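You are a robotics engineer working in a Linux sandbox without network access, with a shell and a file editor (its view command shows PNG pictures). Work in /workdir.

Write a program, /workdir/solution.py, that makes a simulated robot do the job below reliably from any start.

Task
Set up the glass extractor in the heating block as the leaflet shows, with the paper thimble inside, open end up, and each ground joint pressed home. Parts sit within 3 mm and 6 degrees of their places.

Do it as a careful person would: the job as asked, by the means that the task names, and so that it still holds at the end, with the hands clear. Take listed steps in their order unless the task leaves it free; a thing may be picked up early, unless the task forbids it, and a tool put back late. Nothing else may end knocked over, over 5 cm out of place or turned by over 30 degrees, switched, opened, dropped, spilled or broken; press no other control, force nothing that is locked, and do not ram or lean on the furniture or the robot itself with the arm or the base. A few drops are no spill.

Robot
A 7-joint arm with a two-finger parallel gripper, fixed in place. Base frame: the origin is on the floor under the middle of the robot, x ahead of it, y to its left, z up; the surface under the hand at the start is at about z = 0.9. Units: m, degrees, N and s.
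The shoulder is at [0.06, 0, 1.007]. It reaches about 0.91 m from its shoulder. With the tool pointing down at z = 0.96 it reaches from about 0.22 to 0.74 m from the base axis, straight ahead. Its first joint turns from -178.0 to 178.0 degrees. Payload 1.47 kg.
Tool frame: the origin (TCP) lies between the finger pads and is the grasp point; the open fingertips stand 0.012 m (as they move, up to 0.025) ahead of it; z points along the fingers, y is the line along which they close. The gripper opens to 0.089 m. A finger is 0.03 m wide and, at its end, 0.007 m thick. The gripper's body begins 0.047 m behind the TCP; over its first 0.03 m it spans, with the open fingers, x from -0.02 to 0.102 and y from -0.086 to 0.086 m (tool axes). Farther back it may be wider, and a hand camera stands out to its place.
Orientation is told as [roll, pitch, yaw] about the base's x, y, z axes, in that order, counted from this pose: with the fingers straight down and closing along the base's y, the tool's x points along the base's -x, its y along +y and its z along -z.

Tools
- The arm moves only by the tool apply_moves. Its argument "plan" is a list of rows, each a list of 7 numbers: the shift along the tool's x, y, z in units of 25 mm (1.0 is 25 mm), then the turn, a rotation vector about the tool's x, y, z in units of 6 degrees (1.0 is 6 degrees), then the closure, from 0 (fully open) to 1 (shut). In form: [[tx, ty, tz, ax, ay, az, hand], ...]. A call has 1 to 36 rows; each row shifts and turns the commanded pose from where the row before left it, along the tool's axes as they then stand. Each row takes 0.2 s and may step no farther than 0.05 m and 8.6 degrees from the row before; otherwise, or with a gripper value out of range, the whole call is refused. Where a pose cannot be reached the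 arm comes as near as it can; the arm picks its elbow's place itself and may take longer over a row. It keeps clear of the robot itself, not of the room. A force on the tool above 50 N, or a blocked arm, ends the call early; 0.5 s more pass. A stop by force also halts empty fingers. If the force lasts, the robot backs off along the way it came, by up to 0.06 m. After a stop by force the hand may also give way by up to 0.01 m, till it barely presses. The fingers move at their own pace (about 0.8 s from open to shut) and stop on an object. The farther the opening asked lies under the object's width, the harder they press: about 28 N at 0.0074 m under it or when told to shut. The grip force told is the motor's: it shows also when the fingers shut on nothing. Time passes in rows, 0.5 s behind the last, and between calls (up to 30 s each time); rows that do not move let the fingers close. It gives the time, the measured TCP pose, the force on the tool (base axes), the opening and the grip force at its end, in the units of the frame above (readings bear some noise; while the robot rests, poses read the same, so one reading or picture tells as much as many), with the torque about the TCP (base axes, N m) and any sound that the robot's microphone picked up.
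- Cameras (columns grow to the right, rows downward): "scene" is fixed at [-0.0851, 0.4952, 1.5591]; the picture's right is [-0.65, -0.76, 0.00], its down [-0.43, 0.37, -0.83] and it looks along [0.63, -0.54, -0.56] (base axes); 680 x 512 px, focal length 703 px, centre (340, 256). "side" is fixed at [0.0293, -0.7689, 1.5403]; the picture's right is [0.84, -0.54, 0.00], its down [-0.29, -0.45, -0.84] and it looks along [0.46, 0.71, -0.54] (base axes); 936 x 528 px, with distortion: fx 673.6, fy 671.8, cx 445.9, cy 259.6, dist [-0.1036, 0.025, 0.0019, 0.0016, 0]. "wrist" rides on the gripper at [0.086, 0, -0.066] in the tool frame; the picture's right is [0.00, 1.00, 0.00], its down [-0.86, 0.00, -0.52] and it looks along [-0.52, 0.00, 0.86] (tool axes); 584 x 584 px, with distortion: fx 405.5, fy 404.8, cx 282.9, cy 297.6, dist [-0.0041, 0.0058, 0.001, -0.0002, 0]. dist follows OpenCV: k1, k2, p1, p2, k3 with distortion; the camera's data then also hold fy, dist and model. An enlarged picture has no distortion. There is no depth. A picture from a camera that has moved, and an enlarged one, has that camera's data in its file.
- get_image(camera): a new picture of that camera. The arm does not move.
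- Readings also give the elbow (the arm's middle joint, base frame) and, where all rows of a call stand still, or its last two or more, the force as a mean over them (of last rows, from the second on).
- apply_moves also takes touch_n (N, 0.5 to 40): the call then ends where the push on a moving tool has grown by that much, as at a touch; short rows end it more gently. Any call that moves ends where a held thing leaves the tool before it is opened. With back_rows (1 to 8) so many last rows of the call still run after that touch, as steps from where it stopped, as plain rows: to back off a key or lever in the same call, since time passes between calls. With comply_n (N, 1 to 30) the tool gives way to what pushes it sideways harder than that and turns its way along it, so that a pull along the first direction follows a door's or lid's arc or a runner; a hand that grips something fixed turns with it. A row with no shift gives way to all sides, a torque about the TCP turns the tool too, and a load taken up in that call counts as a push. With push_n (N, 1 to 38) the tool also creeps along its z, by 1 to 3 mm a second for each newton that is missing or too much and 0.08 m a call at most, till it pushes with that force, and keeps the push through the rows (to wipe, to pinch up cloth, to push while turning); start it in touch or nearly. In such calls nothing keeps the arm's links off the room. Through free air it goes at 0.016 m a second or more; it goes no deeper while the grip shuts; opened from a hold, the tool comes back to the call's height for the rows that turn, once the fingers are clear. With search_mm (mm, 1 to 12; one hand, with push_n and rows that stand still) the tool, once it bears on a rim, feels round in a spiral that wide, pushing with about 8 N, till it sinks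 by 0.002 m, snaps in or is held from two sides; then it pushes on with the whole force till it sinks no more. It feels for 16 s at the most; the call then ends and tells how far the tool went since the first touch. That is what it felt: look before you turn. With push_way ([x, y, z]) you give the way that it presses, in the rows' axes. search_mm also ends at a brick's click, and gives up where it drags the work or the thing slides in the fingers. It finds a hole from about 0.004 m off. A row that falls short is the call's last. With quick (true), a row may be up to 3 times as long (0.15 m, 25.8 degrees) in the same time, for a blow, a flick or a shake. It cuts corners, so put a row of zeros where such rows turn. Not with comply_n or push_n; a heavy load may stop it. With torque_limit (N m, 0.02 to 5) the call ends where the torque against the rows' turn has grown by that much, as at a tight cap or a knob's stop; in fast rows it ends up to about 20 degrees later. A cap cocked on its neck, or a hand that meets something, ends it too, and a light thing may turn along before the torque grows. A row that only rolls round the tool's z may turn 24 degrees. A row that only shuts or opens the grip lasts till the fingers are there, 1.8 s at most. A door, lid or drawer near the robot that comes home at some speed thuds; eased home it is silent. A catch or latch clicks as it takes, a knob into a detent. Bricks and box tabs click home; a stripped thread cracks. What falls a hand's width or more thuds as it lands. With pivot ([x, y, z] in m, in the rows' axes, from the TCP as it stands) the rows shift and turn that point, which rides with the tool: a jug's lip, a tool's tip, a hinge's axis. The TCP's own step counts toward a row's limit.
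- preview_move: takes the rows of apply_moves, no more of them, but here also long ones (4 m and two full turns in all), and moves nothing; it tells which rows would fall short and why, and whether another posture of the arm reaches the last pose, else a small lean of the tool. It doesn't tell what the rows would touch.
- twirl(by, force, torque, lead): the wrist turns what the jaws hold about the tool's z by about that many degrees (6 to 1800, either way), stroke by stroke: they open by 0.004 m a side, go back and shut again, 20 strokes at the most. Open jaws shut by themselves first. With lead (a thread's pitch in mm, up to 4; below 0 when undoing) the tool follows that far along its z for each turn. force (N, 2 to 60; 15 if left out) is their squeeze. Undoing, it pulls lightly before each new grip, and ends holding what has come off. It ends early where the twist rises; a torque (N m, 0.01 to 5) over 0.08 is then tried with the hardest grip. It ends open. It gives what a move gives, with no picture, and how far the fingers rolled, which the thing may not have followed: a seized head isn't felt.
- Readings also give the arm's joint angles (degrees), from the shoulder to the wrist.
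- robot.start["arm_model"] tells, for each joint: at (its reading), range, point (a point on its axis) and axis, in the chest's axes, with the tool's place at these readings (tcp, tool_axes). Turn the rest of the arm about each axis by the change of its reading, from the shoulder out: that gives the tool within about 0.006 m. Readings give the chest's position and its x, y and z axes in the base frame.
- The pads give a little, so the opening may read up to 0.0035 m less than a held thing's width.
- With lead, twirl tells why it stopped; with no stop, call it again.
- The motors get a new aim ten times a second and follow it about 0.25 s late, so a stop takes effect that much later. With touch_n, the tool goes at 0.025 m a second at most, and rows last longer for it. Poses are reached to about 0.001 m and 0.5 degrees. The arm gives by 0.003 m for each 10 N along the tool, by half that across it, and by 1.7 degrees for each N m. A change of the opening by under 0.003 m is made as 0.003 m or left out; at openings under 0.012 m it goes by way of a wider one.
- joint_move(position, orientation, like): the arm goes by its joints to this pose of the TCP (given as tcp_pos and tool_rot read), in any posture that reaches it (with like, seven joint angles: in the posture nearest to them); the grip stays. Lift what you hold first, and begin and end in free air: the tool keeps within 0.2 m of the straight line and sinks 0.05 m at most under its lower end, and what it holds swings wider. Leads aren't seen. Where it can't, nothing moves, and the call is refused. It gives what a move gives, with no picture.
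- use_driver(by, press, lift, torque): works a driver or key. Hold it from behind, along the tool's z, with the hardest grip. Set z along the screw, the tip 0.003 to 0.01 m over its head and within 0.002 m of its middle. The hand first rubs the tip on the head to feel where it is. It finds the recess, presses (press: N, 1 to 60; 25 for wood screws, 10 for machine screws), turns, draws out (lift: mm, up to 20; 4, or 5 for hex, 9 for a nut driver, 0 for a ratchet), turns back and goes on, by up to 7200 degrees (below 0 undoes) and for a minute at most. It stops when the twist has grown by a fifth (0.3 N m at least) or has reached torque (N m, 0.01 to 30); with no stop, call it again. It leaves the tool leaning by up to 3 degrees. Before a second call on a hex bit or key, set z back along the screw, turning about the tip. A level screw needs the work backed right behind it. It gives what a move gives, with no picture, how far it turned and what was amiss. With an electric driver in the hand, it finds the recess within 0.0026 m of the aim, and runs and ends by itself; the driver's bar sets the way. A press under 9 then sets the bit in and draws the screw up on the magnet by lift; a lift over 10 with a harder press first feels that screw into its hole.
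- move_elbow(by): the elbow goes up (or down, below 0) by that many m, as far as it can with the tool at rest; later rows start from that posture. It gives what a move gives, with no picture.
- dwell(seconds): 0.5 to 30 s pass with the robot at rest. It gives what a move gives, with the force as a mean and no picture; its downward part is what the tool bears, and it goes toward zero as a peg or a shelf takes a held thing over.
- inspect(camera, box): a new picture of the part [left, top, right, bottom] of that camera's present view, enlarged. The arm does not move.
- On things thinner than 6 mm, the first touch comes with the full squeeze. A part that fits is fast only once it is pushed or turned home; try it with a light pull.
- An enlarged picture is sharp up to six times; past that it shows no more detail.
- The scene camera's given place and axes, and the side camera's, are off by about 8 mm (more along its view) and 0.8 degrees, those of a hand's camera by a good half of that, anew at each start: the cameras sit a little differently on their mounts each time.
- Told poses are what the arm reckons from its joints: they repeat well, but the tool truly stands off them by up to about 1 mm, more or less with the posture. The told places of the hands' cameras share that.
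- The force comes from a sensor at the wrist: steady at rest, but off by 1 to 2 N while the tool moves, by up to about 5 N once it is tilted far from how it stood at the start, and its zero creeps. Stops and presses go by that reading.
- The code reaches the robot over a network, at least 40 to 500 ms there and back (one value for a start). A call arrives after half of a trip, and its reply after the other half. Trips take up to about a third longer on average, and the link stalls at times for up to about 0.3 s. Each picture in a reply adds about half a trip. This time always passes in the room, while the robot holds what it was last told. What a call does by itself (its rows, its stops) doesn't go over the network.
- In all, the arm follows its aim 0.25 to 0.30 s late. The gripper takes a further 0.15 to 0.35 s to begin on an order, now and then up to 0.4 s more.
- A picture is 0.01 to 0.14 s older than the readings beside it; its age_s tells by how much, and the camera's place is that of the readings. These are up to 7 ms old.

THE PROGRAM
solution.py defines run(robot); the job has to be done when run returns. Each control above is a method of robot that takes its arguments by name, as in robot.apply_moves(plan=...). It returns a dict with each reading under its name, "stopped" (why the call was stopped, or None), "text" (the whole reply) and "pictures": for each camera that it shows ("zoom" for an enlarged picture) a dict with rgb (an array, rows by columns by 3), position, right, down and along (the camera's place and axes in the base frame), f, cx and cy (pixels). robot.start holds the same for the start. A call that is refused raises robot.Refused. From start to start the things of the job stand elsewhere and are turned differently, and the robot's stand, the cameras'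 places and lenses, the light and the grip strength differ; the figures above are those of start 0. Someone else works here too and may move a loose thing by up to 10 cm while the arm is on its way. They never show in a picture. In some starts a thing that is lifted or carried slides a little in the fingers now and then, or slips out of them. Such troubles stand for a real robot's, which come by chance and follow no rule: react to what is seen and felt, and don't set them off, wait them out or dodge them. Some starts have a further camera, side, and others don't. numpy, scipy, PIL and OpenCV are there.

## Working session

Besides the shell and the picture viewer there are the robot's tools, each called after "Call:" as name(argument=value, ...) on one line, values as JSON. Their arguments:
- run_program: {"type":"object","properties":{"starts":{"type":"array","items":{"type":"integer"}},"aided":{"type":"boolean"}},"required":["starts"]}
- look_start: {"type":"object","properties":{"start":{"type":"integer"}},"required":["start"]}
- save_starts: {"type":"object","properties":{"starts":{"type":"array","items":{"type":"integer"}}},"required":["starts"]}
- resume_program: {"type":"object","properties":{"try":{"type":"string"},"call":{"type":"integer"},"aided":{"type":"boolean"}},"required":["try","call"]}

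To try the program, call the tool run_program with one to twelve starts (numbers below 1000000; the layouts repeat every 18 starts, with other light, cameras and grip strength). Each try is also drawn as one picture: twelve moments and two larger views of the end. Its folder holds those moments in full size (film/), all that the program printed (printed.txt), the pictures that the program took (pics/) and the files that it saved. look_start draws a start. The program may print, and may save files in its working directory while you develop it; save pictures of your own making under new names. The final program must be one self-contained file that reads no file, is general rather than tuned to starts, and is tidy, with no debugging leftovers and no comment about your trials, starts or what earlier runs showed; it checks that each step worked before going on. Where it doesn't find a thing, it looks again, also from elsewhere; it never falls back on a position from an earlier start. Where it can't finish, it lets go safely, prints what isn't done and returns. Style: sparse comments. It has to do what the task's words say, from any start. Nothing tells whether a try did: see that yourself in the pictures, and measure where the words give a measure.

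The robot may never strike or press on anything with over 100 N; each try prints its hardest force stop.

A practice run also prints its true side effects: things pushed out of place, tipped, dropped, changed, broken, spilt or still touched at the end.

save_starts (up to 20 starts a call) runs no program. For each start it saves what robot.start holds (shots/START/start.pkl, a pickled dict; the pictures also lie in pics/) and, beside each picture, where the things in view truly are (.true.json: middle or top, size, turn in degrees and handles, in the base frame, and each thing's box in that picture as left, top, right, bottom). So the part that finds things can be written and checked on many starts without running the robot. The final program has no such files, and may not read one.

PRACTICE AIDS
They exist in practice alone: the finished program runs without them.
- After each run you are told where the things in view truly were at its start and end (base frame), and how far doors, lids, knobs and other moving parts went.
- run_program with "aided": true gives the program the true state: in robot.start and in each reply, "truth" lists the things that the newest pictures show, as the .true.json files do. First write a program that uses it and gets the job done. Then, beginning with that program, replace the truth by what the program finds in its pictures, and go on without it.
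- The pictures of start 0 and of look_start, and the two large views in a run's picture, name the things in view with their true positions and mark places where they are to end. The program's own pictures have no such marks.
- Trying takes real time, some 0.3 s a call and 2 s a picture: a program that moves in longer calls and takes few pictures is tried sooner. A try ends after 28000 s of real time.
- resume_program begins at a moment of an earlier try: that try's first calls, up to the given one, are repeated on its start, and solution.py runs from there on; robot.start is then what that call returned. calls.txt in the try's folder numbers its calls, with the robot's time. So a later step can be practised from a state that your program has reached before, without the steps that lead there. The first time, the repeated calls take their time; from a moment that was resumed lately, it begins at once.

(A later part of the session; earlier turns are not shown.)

```bash
cd /workdir; mkdir -p tmp; python3 -c "
import cv2, numpy as np
for cam in ['scene','wrist','side']:
  for k in range(3):
    ims=[cv2.imread(f'shots/{i}/pics/000_{cam}.png') for i in range(k*6,k*6+6)]
    print([im.shape for im in ims])
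    h=max(i.shape[0] for i in ims); w=max(i.shape[1] for i in ims)
    out=np.zeros((2*h,3*w,3),np.uint8)
    for j,im in enumerate(ims):
        cv2.putText(im,str(k*6+j),(5,25),0,0.9,(0,255,255),2)
        out[j//3*h:j//3*h+im.shape[0],j%3*w:j%3*w+im.shape[1]]=im
    cv2.imwrite(f'tmp/m_{cam}{k}.png',out)
"; for i in $(seq 0 17); do cat shots/$i/pics/000_scene.json; echo; done;  for i in $(seq 0 17); do cat shots/$i/pics/000_wrist.json; echo; done
```

```text
[(512, 680, 3), (512, 680, 3), (512, 680, 3), (512, 680, 3), (512, 680, 3), (512, 680, 3)]
[(512, 680, 3), (512, 680, 3), (512, 680, 3), (512, 680, 3), (512, 680, 3), (512, 680, 3)]
[(512, 680, 3), (512, 680, 3), (512, 680, 3), (512, 680, 3), (512, 680, 3), (512, 680, 3)]
[(584, 584, 3), (584, 584, 3), (584, 584, 3), (584, 584, 3), (584, 584, 3), (584, 584, 3)]
[(584, 584, 3), (584, 584, 3), (584, 584, 3), (584, 584, 3), (584, 584, 3), (584, 584, 3)]
[(584, 584, 3), (584, 584, 3), (584, 584, 3), (584, 584, 3), (584, 584, 3), (584, 584, 3)]
[(528, 936, 3), (528, 936, 3), (528, 936, 3), (528, 936, 3), (528, 936, 3), (528, 936, 3)]
[(528, 936, 3), (528, 936, 3), (528, 936, 3), (528, 936, 3), (528, 936, 3), (528, 936, 3)]
[(528, 936, 3), (528, 936, 3), (528, 936, 3), (528, 936, 3), (528, 936, 3), (528, 936, 3)]
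{"position": [-0.0851, 0.4952, 1.5591], "right": [-0.6489, -0.7608, 0.0], "down": [-0.4288, 0.3658, -0.826], "along": [0.6285, -0.536, -0.5636], "f": 703.4, "cx": 340.0, "cy": 256.0, "age_s": 0.096}
{"position": [0.0029, 0.8239, 1.8125], "right": [-0.8486, -0.529, 0.0], "down": [-0.3397, 0.5449, -0.7666], "along": [0.4055, -0.6506, -0.6421], "f": 703.4, "cx": 340.0, "cy": 256.0, "age_s": 0.058}
{"position": [0.2654, 0.6798, 1.5722], "right": [-0.9186, -0.3953, 0.0], "down": [-0.2217, 0.5153, -0.8278], "along": [0.3272, -0.7604, -0.561], "f": 623.9, "cx": 340.0, "cy": 256.0, "age_s": 0.066}
{"position": [-0.5053, -0.5749, 1.6227], "right": [0.0733, -0.9973, 0.0], "down": [-0.6358, -0.0467, -0.7704], "along": [0.7683, 0.0565, -0.6375], "f": 616.4, "cx": 340.0, "cy": 256.0, "age_s": 0.021}
{"position": [0.1867, 0.4433, 1.755], "right": [-0.8556, -0.5176, 0.0], "down": [-0.4076, 0.6738, -0.6163], "along": [0.319, -0.5273, -0.7875], "f": 620.4, "cx": 340.0, "cy": 256.0, "age_s": 0.055}
{"position": [0.1217, -0.5937, 1.7039], "right": [0.8305, -0.557, 0.0], "down": [-0.4364, -0.6507, -0.6214], "along": [0.3461, 0.5161, -0.7835], "f": 601.6, "cx": 340.0, "cy": 256.0, "age_s": 0.062}
{"position": [-0.1766, -0.5558, 1.6069], "right": [0.6164, -0.7875, 0.0], "down": [-0.4652, -0.3641, -0.8069], "along": [0.6354, 0.4973, -0.5907], "f": 694.3, "cx": 340.0, "cy": 256.0, "age_s": 0.095}
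{"position": [0.2821, 0.6199, 1.9835], "right": [-0.9488, -0.316, 0.0], "down": [-0.2526, 0.7585, -0.6007], "along": [0.1898, -0.5699, -0.7995], "f": 703.4, "cx": 340.0, "cy": 256.0, "age_s": 0.03}
{"position": [0.1395, 0.6833, 1.5108], "right": [-0.8334, -0.5527, 0.0], "down": [-0.2985, 0.4502, -0.8416], "along": [0.4651, -0.7013, -0.5402], "f": 703.4, "cx": 340.0, "cy": 256.0, "age_s": 0.093}
{"position": [0.0855, -0.5654, 1.6696], "right": [0.7494, -0.6621, 0.0], "down": [-0.4124, -0.4668, -0.7823], "along": [0.518, 0.5863, -0.6229], "f": 686.7, "cx": 340.0, "cy": 256.0, "age_s": 0.121}
{"position": [0.0668, -0.6478, 1.5377], "right": [0.8348, -0.5505, 0.0], "down": [-0.3249, -0.4927, -0.8073], "along": [0.4444, 0.6739, -0.5902], "f": 622.1, "cx": 340.0, "cy": 256.0, "age_s": 0.02}
{"position": [0.1206, -0.4861, 1.6174], "right": [0.7434, -0.6688, 0.0], "down": [-0.464, -0.5157, -0.7202], "along": [0.4817, 0.5354, -0.6937], "f": 703.4, "cx": 340.0, "cy": 256.0, "age_s": 0.069}
{"position": [0.293, 0.5904, 1.7405], "right": [-0.9577, -0.2878, 0.0], "down": [-0.2286, 0.7605, -0.6078], "along": [0.1749, -0.582, -0.7941], "f": 601.9, "cx": 340.0, "cy": 256.0, "age_s": 0.1}
{"position": [0.2523, 1.0323, 1.7112], "right": [-0.9611, -0.2763, 0.0], "down": [-0.1606, 0.5584, -0.8139], "along": [0.2249, -0.7822, -0.581], "f": 703.4, "cx": 340.0, "cy": 256.0, "age_s": 0.084}
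{"position": [0.1506, -0.4279, 1.6943], "right": [0.8455, -0.534, 0.0], "down": [-0.4075, -0.6452, -0.6463], "along": [0.3451, 0.5465, -0.7631], "f": 632.6, "cx": 340.0, "cy": 256.0, "age_s": 0.097}
{"position": [-0.1323, -0.7464, 1.7306], "right": [0.7293, -0.6842, 0.0], "down": [-0.3821, -0.4073, -0.8295], "along": [0.5676, 0.605, -0.5584], "f": 703.4, "cx": 340.0, "cy": 256.0, "age_s": 0.056}
{"position": [0.0659, 0.4846, 1.753], "right": [-0.6299, -0.7766, 0.0], "down": [-0.5736, 0.4653, -0.6741], "along": [0.5235, -0.4247, -0.7386], "f": 703.4, "cx": 340.0, "cy": 256.0, "age_s": 0.03}
{"position": [0.2614, -0.4805, 1.6476], "right": [0.9042, -0.4272, 0.0], "down": [-0.2979, -0.6306, -0.7167], "along": [0.3062, 0.648, -0.6974], "f": 666.0, "cx": 340.0, "cy": 256.0, "age_s": 0.025}
{"position": [0.3505, -0.2057, 1.2563], "right": [-0.0014, 1.0, 0.0008], "down": [0.855, 0.0008, 0.5187], "along": [0.5187, 0.0014, -0.855], "f": 405.5, "cx": 282.9, "cy": 297.6, "fy": 404.8, "dist": [-0.0041, 0.0058, 0.001, -0.0002, 0], "model": "radial", "age_s": 0.114}
{"position": [0.1621, -0.2022, 1.3127], "right": [-0.0015, 1.0, 0.003], "down": [0.8552, -0.0003, 0.5183], "along": [0.5183, 0.0033, -0.8552], "f": 405.5, "cx": 282.9, "cy": 297.6, "fy": 404.8, "dist": [-0.0041, 0.0058, 0.001, -0.0002, 0], "model": "radial", "age_s": 0.026}
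{"position": [0.276, -0.1729, 1.2474], "right": [-0.0021, 1.0, -0.0065], "down": [0.8564, 0.0052, 0.5163], "along": [0.5164, -0.0045, -0.8564], "f": 405.5, "cx": 282.9, "cy": 297.6, "fy": 404.8, "dist": [-0.0041, 0.0058, 0.001, -0.0002, 0], "model": "radial", "age_s": 0.019}
{"position": [0.3705, -0.2069, 1.2464], "right": [0.0002, 1.0, 0.0007], "down": [0.8561, -0.0005, 0.5167], "along": [0.5167, 0.0005, -0.8561], "f": 405.5, "cx": 282.9, "cy": 297.6, "fy": 404.8, "dist": [-0.0041, 0.0058, 0.001, -0.0002, 0], "model": "radial", "age_s": 0.039}
{"position": [0.3048, -0.1728, 1.2389], "right": [-0.0003, 1.0, 0.0016], "down": [0.8566, -0.0005, 0.516], "along": [0.516, 0.0016, -0.8566], "f": 405.5, "cx": 282.9, "cy": 297.6, "fy": 404.8, "dist": [-0.0041, 0.0058, 0.001, -0.0002, 0], "model": "radial", "age_s": 0.036}
{"position": [0.2131, 0.1158, 1.3212], "right": [-0.0019, 1.0, -0.0018], "down": [0.8558, 0.0025, 0.5173], "along": [0.5173, -0.0006, -0.8558], "f": 405.5, "cx": 282.9, "cy": 297.6, "fy": 404.8, "dist": [-0.0041, 0.0058, 0.001, -0.0002, 0], "model": "radial", "age_s": 0.017}
{"position": [0.2838, 0.226, 1.2673], "right": [-0.001, 1.0, 0.0002], "down": [0.8555, 0.0007, 0.5177], "along": [0.5177, 0.0006, -0.8555], "f": 405.5, "cx": 282.9, "cy": 297.6, "fy": 404.8, "dist": [-0.0041, 0.0058, 0.001, -0.0002, 0], "model": "radial", "age_s": 0.036}
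{"position": [0.2061, -0.209, 1.2896], "right": [-0.001, 1.0, 0.0006], "down": [0.8556, 0.0005, 0.5176], "along": [0.5176, 0.0009, -0.8556], "f": 405.5, "cx": 282.9, "cy": 297.6, "fy": 404.8, "dist": [-0.0041, 0.0058, 0.001, -0.0002, 0], "model": "radial", "age_s": 0.026}
{"position": [0.3045, -0.1369, 1.3273], "right": [0.0024, 1.0, -0.0017], "down": [0.8555, -0.0012, 0.5179], "along": [0.5179, -0.0028, -0.8555], "f": 405.5, "cx": 282.9, "cy": 297.6, "fy": 404.8, "dist": [-0.0041, 0.0058, 0.001, -0.0002, 0], "model": "radial", "age_s": 0.028}
{"position": [0.29, 0.3521, 1.2363], "right": [0.0006, 1.0, -0.0008], "down": [0.8562, -0.0002, 0.5167], "along": [0.5167, -0.0009, -0.8562], "f": 405.5, "cx": 282.9, "cy": 297.6, "fy": 404.8, "dist": [-0.0041, 0.0058, 0.001, -0.0002, 0], "model": "radial", "age_s": 0.092}
{"position": [0.2576, 0.1882, 1.2937], "right": [-0.0014, 1.0, -0.0005], "down": [0.8551, 0.0014, 0.5184], "along": [0.5184, 0.0003, -0.8551], "f": 405.5, "cx": 282.9, "cy": 297.6, "fy": 404.8, "dist": [-0.0041, 0.0058, 0.001, -0.0002, 0], "model": "radial", "age_s": 0.025}
{"position": [0.3065, 0.0989, 1.2289], "right": [-0.0001, 1.0, 0.0008], "down": [0.8557, -0.0003, 0.5175], "along": [0.5175, 0.0007, -0.8557], "f": 405.5, "cx": 282.9, "cy": 297.6, "fy": 404.8, "dist": [-0.0041, 0.0058, 0.001, -0.0002, 0], "model": "radial", "age_s": 0.047}
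{"position": [0.2883, -0.2725, 1.2827], "right": [-0.0023, 1.0, -0.0022], "down": [0.8528, 0.0031, 0.5221], "along": [0.5221, -0.0007, -0.8528], "f": 405.5, "cx": 282.9, "cy": 297.6, "fy": 404.8, "dist": [-0.0041, 0.0058, 0.001, -0.0002, 0], "model": "radial", "age_s": 0.086}
{"position": [0.3236, -0.0215, 1.2447], "right": [-0.0004, 1.0, -0.0008], "down": [0.8562, 0.0007, 0.5167], "along": [0.5167, -0.0005, -0.8562], "f": 405.5, "cx": 282.9, "cy": 297.6, "fy": 404.8, "dist": [-0.0041, 0.0058, 0.001, -0.0002, 0], "model": "radial", "age_s": 0.051}
{"position": [0.2382, 0.2607, 1.2394], "right": [-0.0021, 1.0, 0.0005], "down": [0.8558, 0.0015, 0.5174], "along": [0.5174, 0.0015, -0.8558], "f": 405.5, "cx": 282.9, "cy": 297.6, "fy": 404.8, "dist": [-0.0041, 0.0058, 0.001, -0.0002, 0], "model": "radial", "age_s": 0.022}
{"position": [0.3097, 0.2912, 1.22], "right": [0.0069, 1.0, -0.0007], "down": [0.8559, -0.0056, 0.5172], "along": [0.5172, -0.0042, -0.8559], "f": 405.5, "cx": 282.9, "cy": 297.6, "fy": 404.8, "dist": [-0.0041, 0.0058, 0.001, -0.0002, 0], "model": "radial", "age_s": 0.038}
{"position": [0.2324, -0.0356, 1.3154], "right": [-0.0009, 1.0, -0.0003], "down": [0.8542, 0.0009, 0.5198], "along": [0.5198, 0.0002, -0.8542], "f": 405.5, "cx": 282.9, "cy": 297.6, "fy": 404.8, "dist": [-0.0041, 0.0058, 0.001, -0.0002, 0], "model": "radial", "age_s": 0.028}
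{"position": [0.2185, 0.3294, 1.2759], "right": [-0.0011, 1.0, 0.0019], "down": [0.8565, -0.0, 0.5161], "along": [0.5161, 0.0021, -0.8565], "f": 405.5, "cx": 282.9, "cy": 297.6, "fy": 404.8, "dist": [-0.0041, 0.0058, 0.001, -0.0002, 0], "model": "radial", "age_s": 0.017}
```

View /workdir/tmp/m_scene0.png

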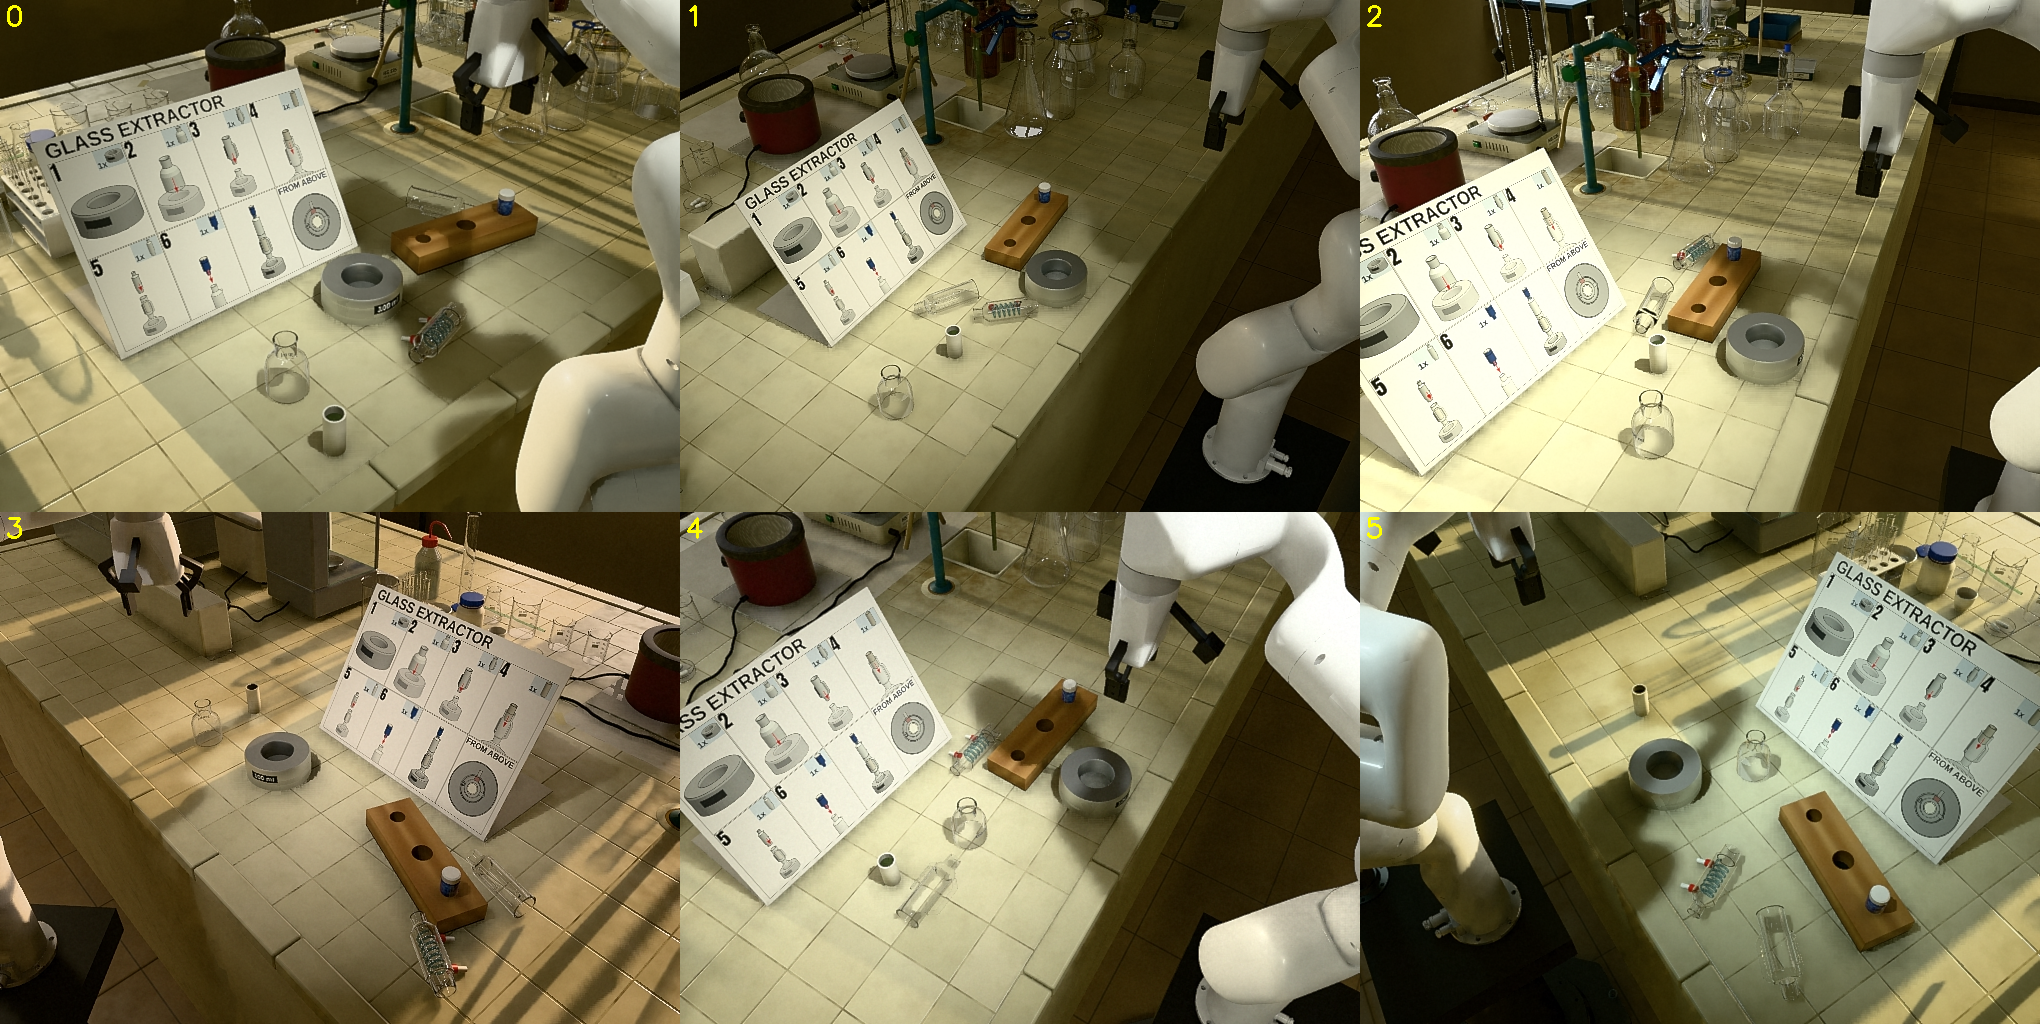

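View /workdir/tmp/m_scene1.png

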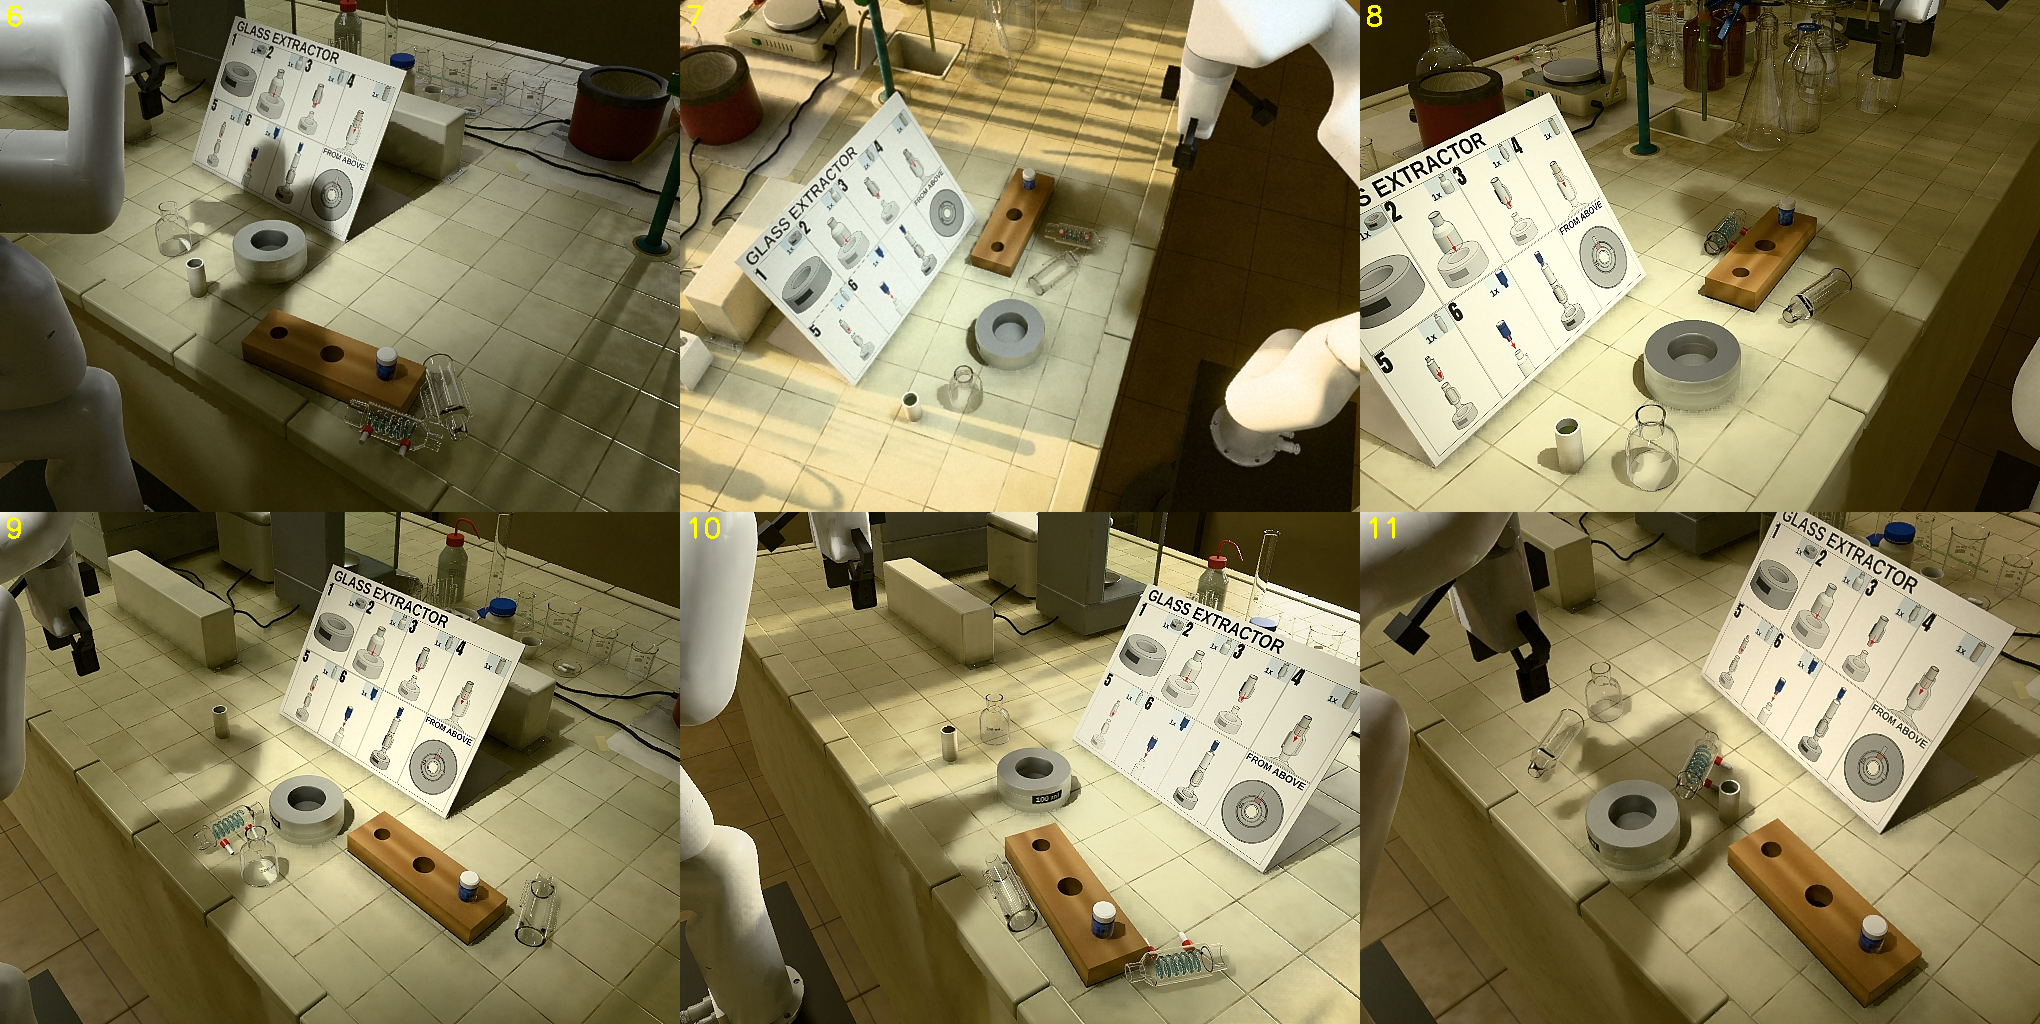

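View /workdir/tmp/m_scene2.png

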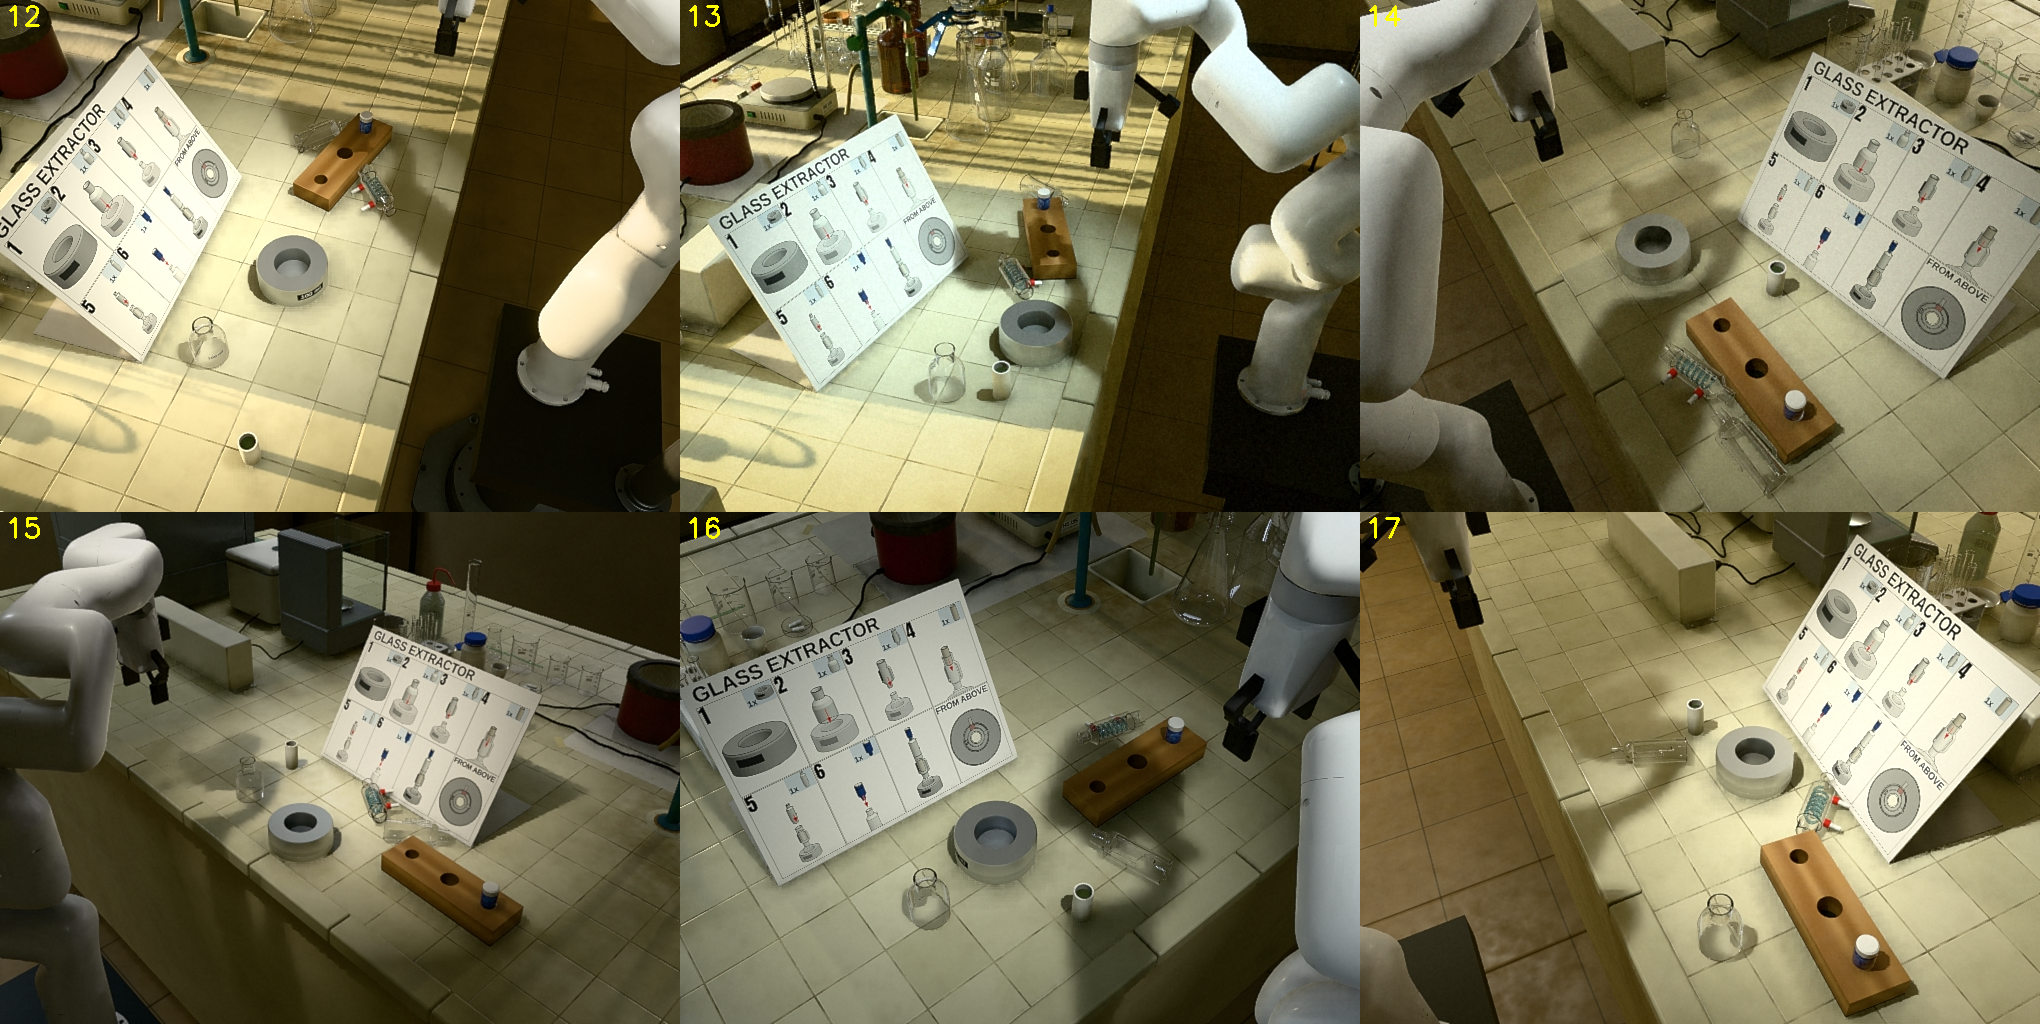

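```bash
cd /workdir; cat > solution.py <<'E'
def run(robot):
    for b in [(30,60,200,230),(150,60,320,230),(70,200,240,370),(200,150,370,320),(270,170,370,270),(230,190,320,290)]:
        r=robot.inspect(camera='scene',box=list(b))
        print({k:(v if k!='rgb' else v.shape) for k,v in r['pictures']['zoom'].items()})
    for b in [(355,50,545,200),(100,290,230,420),(40,240,130,330)]:
        r=robot.inspect(camera='wrist',box=list(b))
        print({k:(v if k!='rgb' else v.shape) for k,v in r['pictures']['zoom'].items()})
    for b in [(590,330,680,420),(330,210,400,290),(350,300,440,380)]:
        r=robot.inspect(camera='side',box=list(b))
        print({k:(v if k!='rgb' else v.shape) for k,v in r['pictures']['zoom'].items()})
    print(r)
E
```

```text
(no output)
```

Call:
run_program(starts=[0], aided=true)

```text
start 0: the program ran to its end; ended at 5 s after 12 calls; force stops 0; side effects: none; picture: runs/002_start0/film.png
truly, at the start (base frame, m): heating block middle [0.53, -0.064, 0.923], turned -91.0 degrees; extraction flask middle [0.454, 0.128, 0.942], turned 47.0 degrees; paper thimble middle [0.341, 0.145, 0.93], turned -100.0 degrees; extractor body middle [0.625, -0.334, 0.918], turned 114.0 degrees; coil condenser middle [0.404, -0.078, 0.915], turned 15.0 degrees; drying tube middle [0.521, -0.375, 0.948], turned -101.0 degrees; glassware holder middle [0.536, -0.297, 0.918], turned -101.0 degrees; leaflet middle [0.733, 0.06, 1.033], turned -90.0 degrees
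truly, at the end (base frame, m): heating block middle [0.53, -0.064, 0.923], turned -91.0 degrees; extraction flask middle [0.454, 0.128, 0.942], turned 47.0 degrees; paper thimble middle [0.341, 0.145, 0.93], turned -100.0 degrees; extractor body middle [0.625, -0.334, 0.918], turned 114.0 degrees; coil condenser middle [0.404, -0.078, 0.915], turned 15.0 degrees; drying tube middle [0.521, -0.375, 0.948], turned -101.0 degrees; glassware holder middle [0.536, -0.297, 0.918], turned -101.0 degrees; leaflet middle [0.733, 0.06, 1.033], turned -90.0 degrees
 cx and cy of its own': '', 'truth': [{'name': 'heating block', 'centre': [0.53, -0.064, 0.923], 'size': [0.12, 0.12, 0.046], 'yaw': -91.0, 'tilt': 0, 'foot_top_z': [0.9, 0.946]}, {'name': 'extraction flask', 'centre': [0.454, 0.128, 0.942], 'size': [0.056, 0.056, 0.085], 'yaw': 47.0, 'tilt': 0, 'foot_top_z': [0.9, 0.985]}, {'name': 'paper thimble', 'centre': [0.341, 0.145, 0.93], 'size': [0.027, 0.027, 0.06], 'yaw': -100.0, 'tilt': 0, 'foot_top_z': [0.9, 0.96]}, {'name': 'extractor body', 'centre': [0.625, -0.334, 0.918], 'size': [0.061, 0.041, 0.12], 'yaw': 114.0, 'tilt': 89, 'foot_top_z': [0.89, 0.947]}, {'name': 'coil condenser', 'centre': [0.404, -0.078, 0.915], 'size': [0.038, 0.063, 0.119], 'yaw': 15.0, 'tilt': 90, 'foot_top_z': [0.886, 0.943]}, {'name': 'drying tube', 'centre': [0.521, -0.375, 0.948], 'size': [0.026, 0.026, 0.055], 'yaw': -101.0, 'tilt': 0, 'foot_top_z': [0.921, 0.976]}, {'name': 'glassware holder', 'centre': [0.536, -0.297, 0.918], 'size': [0.24, 0.08, 0.036], 'yaw': -101.0, 'tilt': 0, 'foot_top_z': [0.9, 0.936]}, {'name': 'leaflet', 'centre': [0.733, 0.06, 1.033], 'size': [0.42, 0.193, 0.265], 'yaw': -90.0, 'tilt': 0, 'foot_top_z': [0.9, 1.165]}], 'pictures': {'zoom': {'position': array([ 0.0293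, -0.7689,  1.5403]), 'right': array([ 0.8392, -0.5439,  0.    ]), 'down': array([-0.292 , -0.4505, -0.8436]), 'along': array([ 0.4589,  0.7079, -0.5369]), 'f': 4384.4, 'cx': 801.1, 'cy': -263.8, 'age_s': 0.122, 'rgb': array([[[151, 144, 106],
        [150, 143, 104],
        [149, 143, 104],
        ...,
        [148, 148, 130],
        [146, 147, 129],
        [143, 145, 125]],

       [[149, 143, 105],
        [149, 142, 104],
        [149, 142, 103],
        ...,
        [147, 146, 129],
        [146, 145, 128],
        [147, 147, 129]],

       [[151, 144, 105],
        [149, 142, 103],
        [150, 142, 104],
        ...,
        [147, 146, 129],
        [147, 145, 129],
        [148, 146, 129]],

       ...,

       [[ 74,  66,  31],
        [ 75,  65,  31],
        [ 74,  65,  30],
        ...,
        [172, 164, 125],
        [173, 164, 127],
        [175, 166, 129]],

       [[ 74,  65,  31],
        [ 73,  65,  30],
        [ 73,  65,  29],
        ...,
        [173, 164, 124],
        [175, 167, 129],
        [174, 167, 129]],

       [[ 75,  66,  33],
        [ 75,  68,  32],
        [ 75,  67,  30],
        ...,
        [172, 163, 124],
        [175, 167, 128],
        [175, 169, 129]]], shape=(526, 936, 3), dtype=uint8)}}}
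```

```bash
cd /workdir; ls -R runs/002_start0; cat runs/002_start0/calls.txt; head -c 4000 runs/002_start0/printed.txt; python3 -c "
import cv2,glob,numpy as np
fs=sorted(glob.glob('runs/002_start0/pics/*zoom*.png'))
ims=[cv2.imread(f) for f in fs]
print([i.shape for i in ims])
def mont(ims,n,name):
    h=max(i.shape[0] for i in ims); w=max(i.shape[1] for i in ims)
    out=np.zeros(((len(ims)+n-1)//n*h,n*w,3),np.uint8)
    for j,im in enumerate(ims): out[j//n*h:j//n*h+im.shape[0],j%n*w:j%n*w+im.shape[1]]=im
    cv2.imwrite(name,out)
mont(ims[:6],3,'tmp/a.png'); mont(ims[6:],3,'tmp/b.png')
"
```

```text
runs/002_start0:
calls.txt
film
film.png
pics
printed.txt
solution.py

runs/002_start0/film:
00_0s.png
01_0s.png
02_0s.png
03_5s.png
04_5s.png
05_5s.png
06_5s.png
07_5s.png
08_5s.png
09_5s.png
10_5s.png
11_5s.png

runs/002_start0/pics:
000_scene.json
000_scene.png
000_side.json
000_side.png
000_wrist.json
000_wrist.png
001_zoom.json
001_zoom.png
002_zoom.json
002_zoom.png
003_zoom.json
003_zoom.png
004_zoom.json
004_zoom.png
005_zoom.json
005_zoom.png
006_zoom.json
006_zoom.png
007_zoom.json
007_zoom.png
008_zoom.json
008_zoom.png
009_zoom.json
009_zoom.png
010_zoom.json
010_zoom.png
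011_zoom.json
011_zoom.png
012_zoom.json
012_zoom.png
1 0.2 s inspect
2 0.6 s inspect
3 1.0 s inspect
4 1.5 s inspect
5 1.9 s inspect
6 2.5 s inspect
7 3.0 s inspect
8 3.4 s inspect
9 3.8 s inspect
10 4.2 s inspect
11 4.6 s inspect
12 5.1 s inspect
{'position': array([-0.0851,  0.4952,  1.5591]), 'right': array([-0.6489, -0.7608,  0.    ]), 'down': array([-0.4288,  0.3658, -0.826 ]), 'along': array([ 0.6285, -0.536 , -0.5636]), 'f': 2118.3, 'cx': 1017.6, 'cy': 590.3, 'age_s': 0.1, 'rgb': (512, 680, 3)}
{'position': array([-0.0851,  0.4952,  1.5591]), 'right': array([-0.6489, -0.7608,  0.    ]), 'down': array([-0.4288,  0.3658, -0.826 ]), 'along': array([ 0.6285, -0.536 , -0.5636]), 'f': 2118.3, 'cx': 656.2, 'cy': 590.3, 'age_s': 0.101, 'rgb': (512, 680, 3)}
{'position': array([-0.0851,  0.4952,  1.5591]), 'right': array([-0.6489, -0.7608,  0.    ]), 'down': array([-0.4288,  0.3658, -0.826 ]), 'along': array([ 0.6285, -0.536 , -0.5636]), 'f': 2118.3, 'cx': 897.2, 'cy': 168.7, 'age_s': 0.106, 'rgb': (512, 680, 3)}
{'position': array([-0.0851,  0.4952,  1.5591]), 'right': array([-0.6489, -0.7608,  0.    ]), 'down': array([-0.4288,  0.3658, -0.826 ]), 'along': array([ 0.6285, -0.536 , -0.5636]), 'f': 2118.3, 'cx': 505.6, 'cy': 319.2, 'age_s': 0.095, 'rgb': (512, 680, 3)}
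{'position': array([-0.0851,  0.4952,  1.5591]), 'right': array([-0.6489, -0.7608,  0.    ]), 'down': array([-0.4288,  0.3658, -0.826 ]), 'along': array([ 0.6285, -0.536 , -0.5636]), 'f': 3601.2, 'cx': 442.4, 'cy': 440.3, 'age_s': 0.126, 'rgb': (512, 680, 3)}
{'position': array([-0.0851,  0.4952,  1.5591]), 'right': array([-0.6489, -0.7608,  0.    ]), 'down': array([-0.4288,  0.3658, -0.826 ]), 'along': array([ 0.6285, -0.536 , -0.5636]), 'f': 3601.2, 'cx': 672.8, 'cy': 337.9, 'age_s': 0.119, 'rgb': (512, 680, 3)}
{'position': array([ 0.3504, -0.2058,  1.2563]), 'right': array([-1.e-03,  1.e+00,  8.e-04]), 'down': array([8.550e-01, 4.000e-04, 5.188e-01]), 'along': array([ 0.5188,  0.0012, -0.855 ]), 'f': 1243.9, 'cx': -221.4, 'cy': 823.6, 'age_s': 0.128, 'rgb': (584, 584, 3)}
{'position': array([ 0.3504, -0.2058,  1.2563]), 'right': array([-1.e-03,  1.e+00,  8.e-04]), 'down': array([8.550e-01, 4.000e-04, 5.187e-01]), 'along': array([ 0.5187,  0.0012, -0.855 ]), 'f': 1817.9, 'cx': 820.4, 'cy': 34.4, 'age_s': 0.097, 'rgb': (584, 584, 3)}
{'position': array([ 0.3504, -0.2058,  1.2563]), 'right': array([-1.e-03,  1.e+00,  8.e-04]), 'down': array([8.550e-01, 4.000e-04, 5.187e-01]), 'along': array([ 0.5187,  0.0012, -0.855 ]), 'f': 2622.5, 'cx': 1572.4, 'cy': 374.1, 'age_s': 0.098, 'rgb': (584, 584, 3)}
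{'position': array([ 0.0293, -0.7689,  1.5403]), 'right': array([ 0.8392, -0.5439,  0.    ]), 'down': array([-0.292 , -0.4505, -0.8436]), 'along': array([ 0.4589,  0.7079, -0.5369]), 'f': 3830.9, 'cx': -619.8, 'cy': -402.9, 'age_s': 0.106, 'rgb': (526, 936, 3)}
{'position': array([ 0.0293, -0.7689,  1.5403]), 'right': array([ 0.8392, -0.5439,  0.    ]), 'down': array([-0.292 , -0.4505, -0.8436]), 'along': array([ 0.4589,  0.7079, -0.5369]), 'f': 4394.2, 'cx': 997.8, 'cy': 326.1, 'age_s': 0.107, 'rgb': (526, 936, 3)}
{'position': array([ 0.0293, -0.7689,  1.5403]), 'right': array([ 0.8392, -0.5439,  0.    ]), 'down': array([-0.292 , -0.4505, -0.8436]), 'along': array([ 0.4589,  0.7079, -0.5369]), 'f': 4384.4, 'cx': 801.1, 'cy': -263.8, 'age_s': 0.122, 'rgb': (526, 936, 3)}
{'stopped': None, 'text': '6.51 times; it has an f, cx and cy of its own', '6.51 times; it has an f, cx and cy of its own': '', 'truth': [{'name': 'heating block', 'centre': [0.53, -0.064, 0.923], 'size': [0.12, 0.12, 0.046], 'yaw': -91.0, 'tilt': 0, 'foot_top_z': [0.9, 0.946]}, {'name': 'extraction flask', 'centre': [0.454, 0.128, 0.942], 'size': [0.056, 0.056, 0.085], 'yaw': 47.0, 'tilt': 0, 'foot_top_z': [0.9, 0.985]}, {'name': 'paper thimble', 'centre': [0.341, 0.145, 0.93], 'size': [0.027, 0.027, 0.06], 'yaw': -100.0, 'tilt': 0, 'foot_top_z': [0.9, 0.96]}, {'name': 'extractor body', 'centre': [0.625, -0.334, 0.918], 'size': [0.061, 0.041, 0.12], 'yaw': 114.0, 'tilt': 89, 'foot_top_z': [0.89, 0.947]}, {'name': 'coil condenser', 'centre': [0.404, -0.078, 0.915], 'size': [0.038, 0.063, 0.119], 'yaw': 15.0, 'tilt': 90, 'foot_top_z': [0.886, 0.943[(512, 680, 3), (512, 680, 3), (512, 680, 3), (512, 680, 3), (512, 680, 3), (512, 680, 3), (584, 584, 3), (584, 584, 3), (584, 584, 3), (526, 936, 3), (526, 936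, 3), (526, 936, 3)]
```

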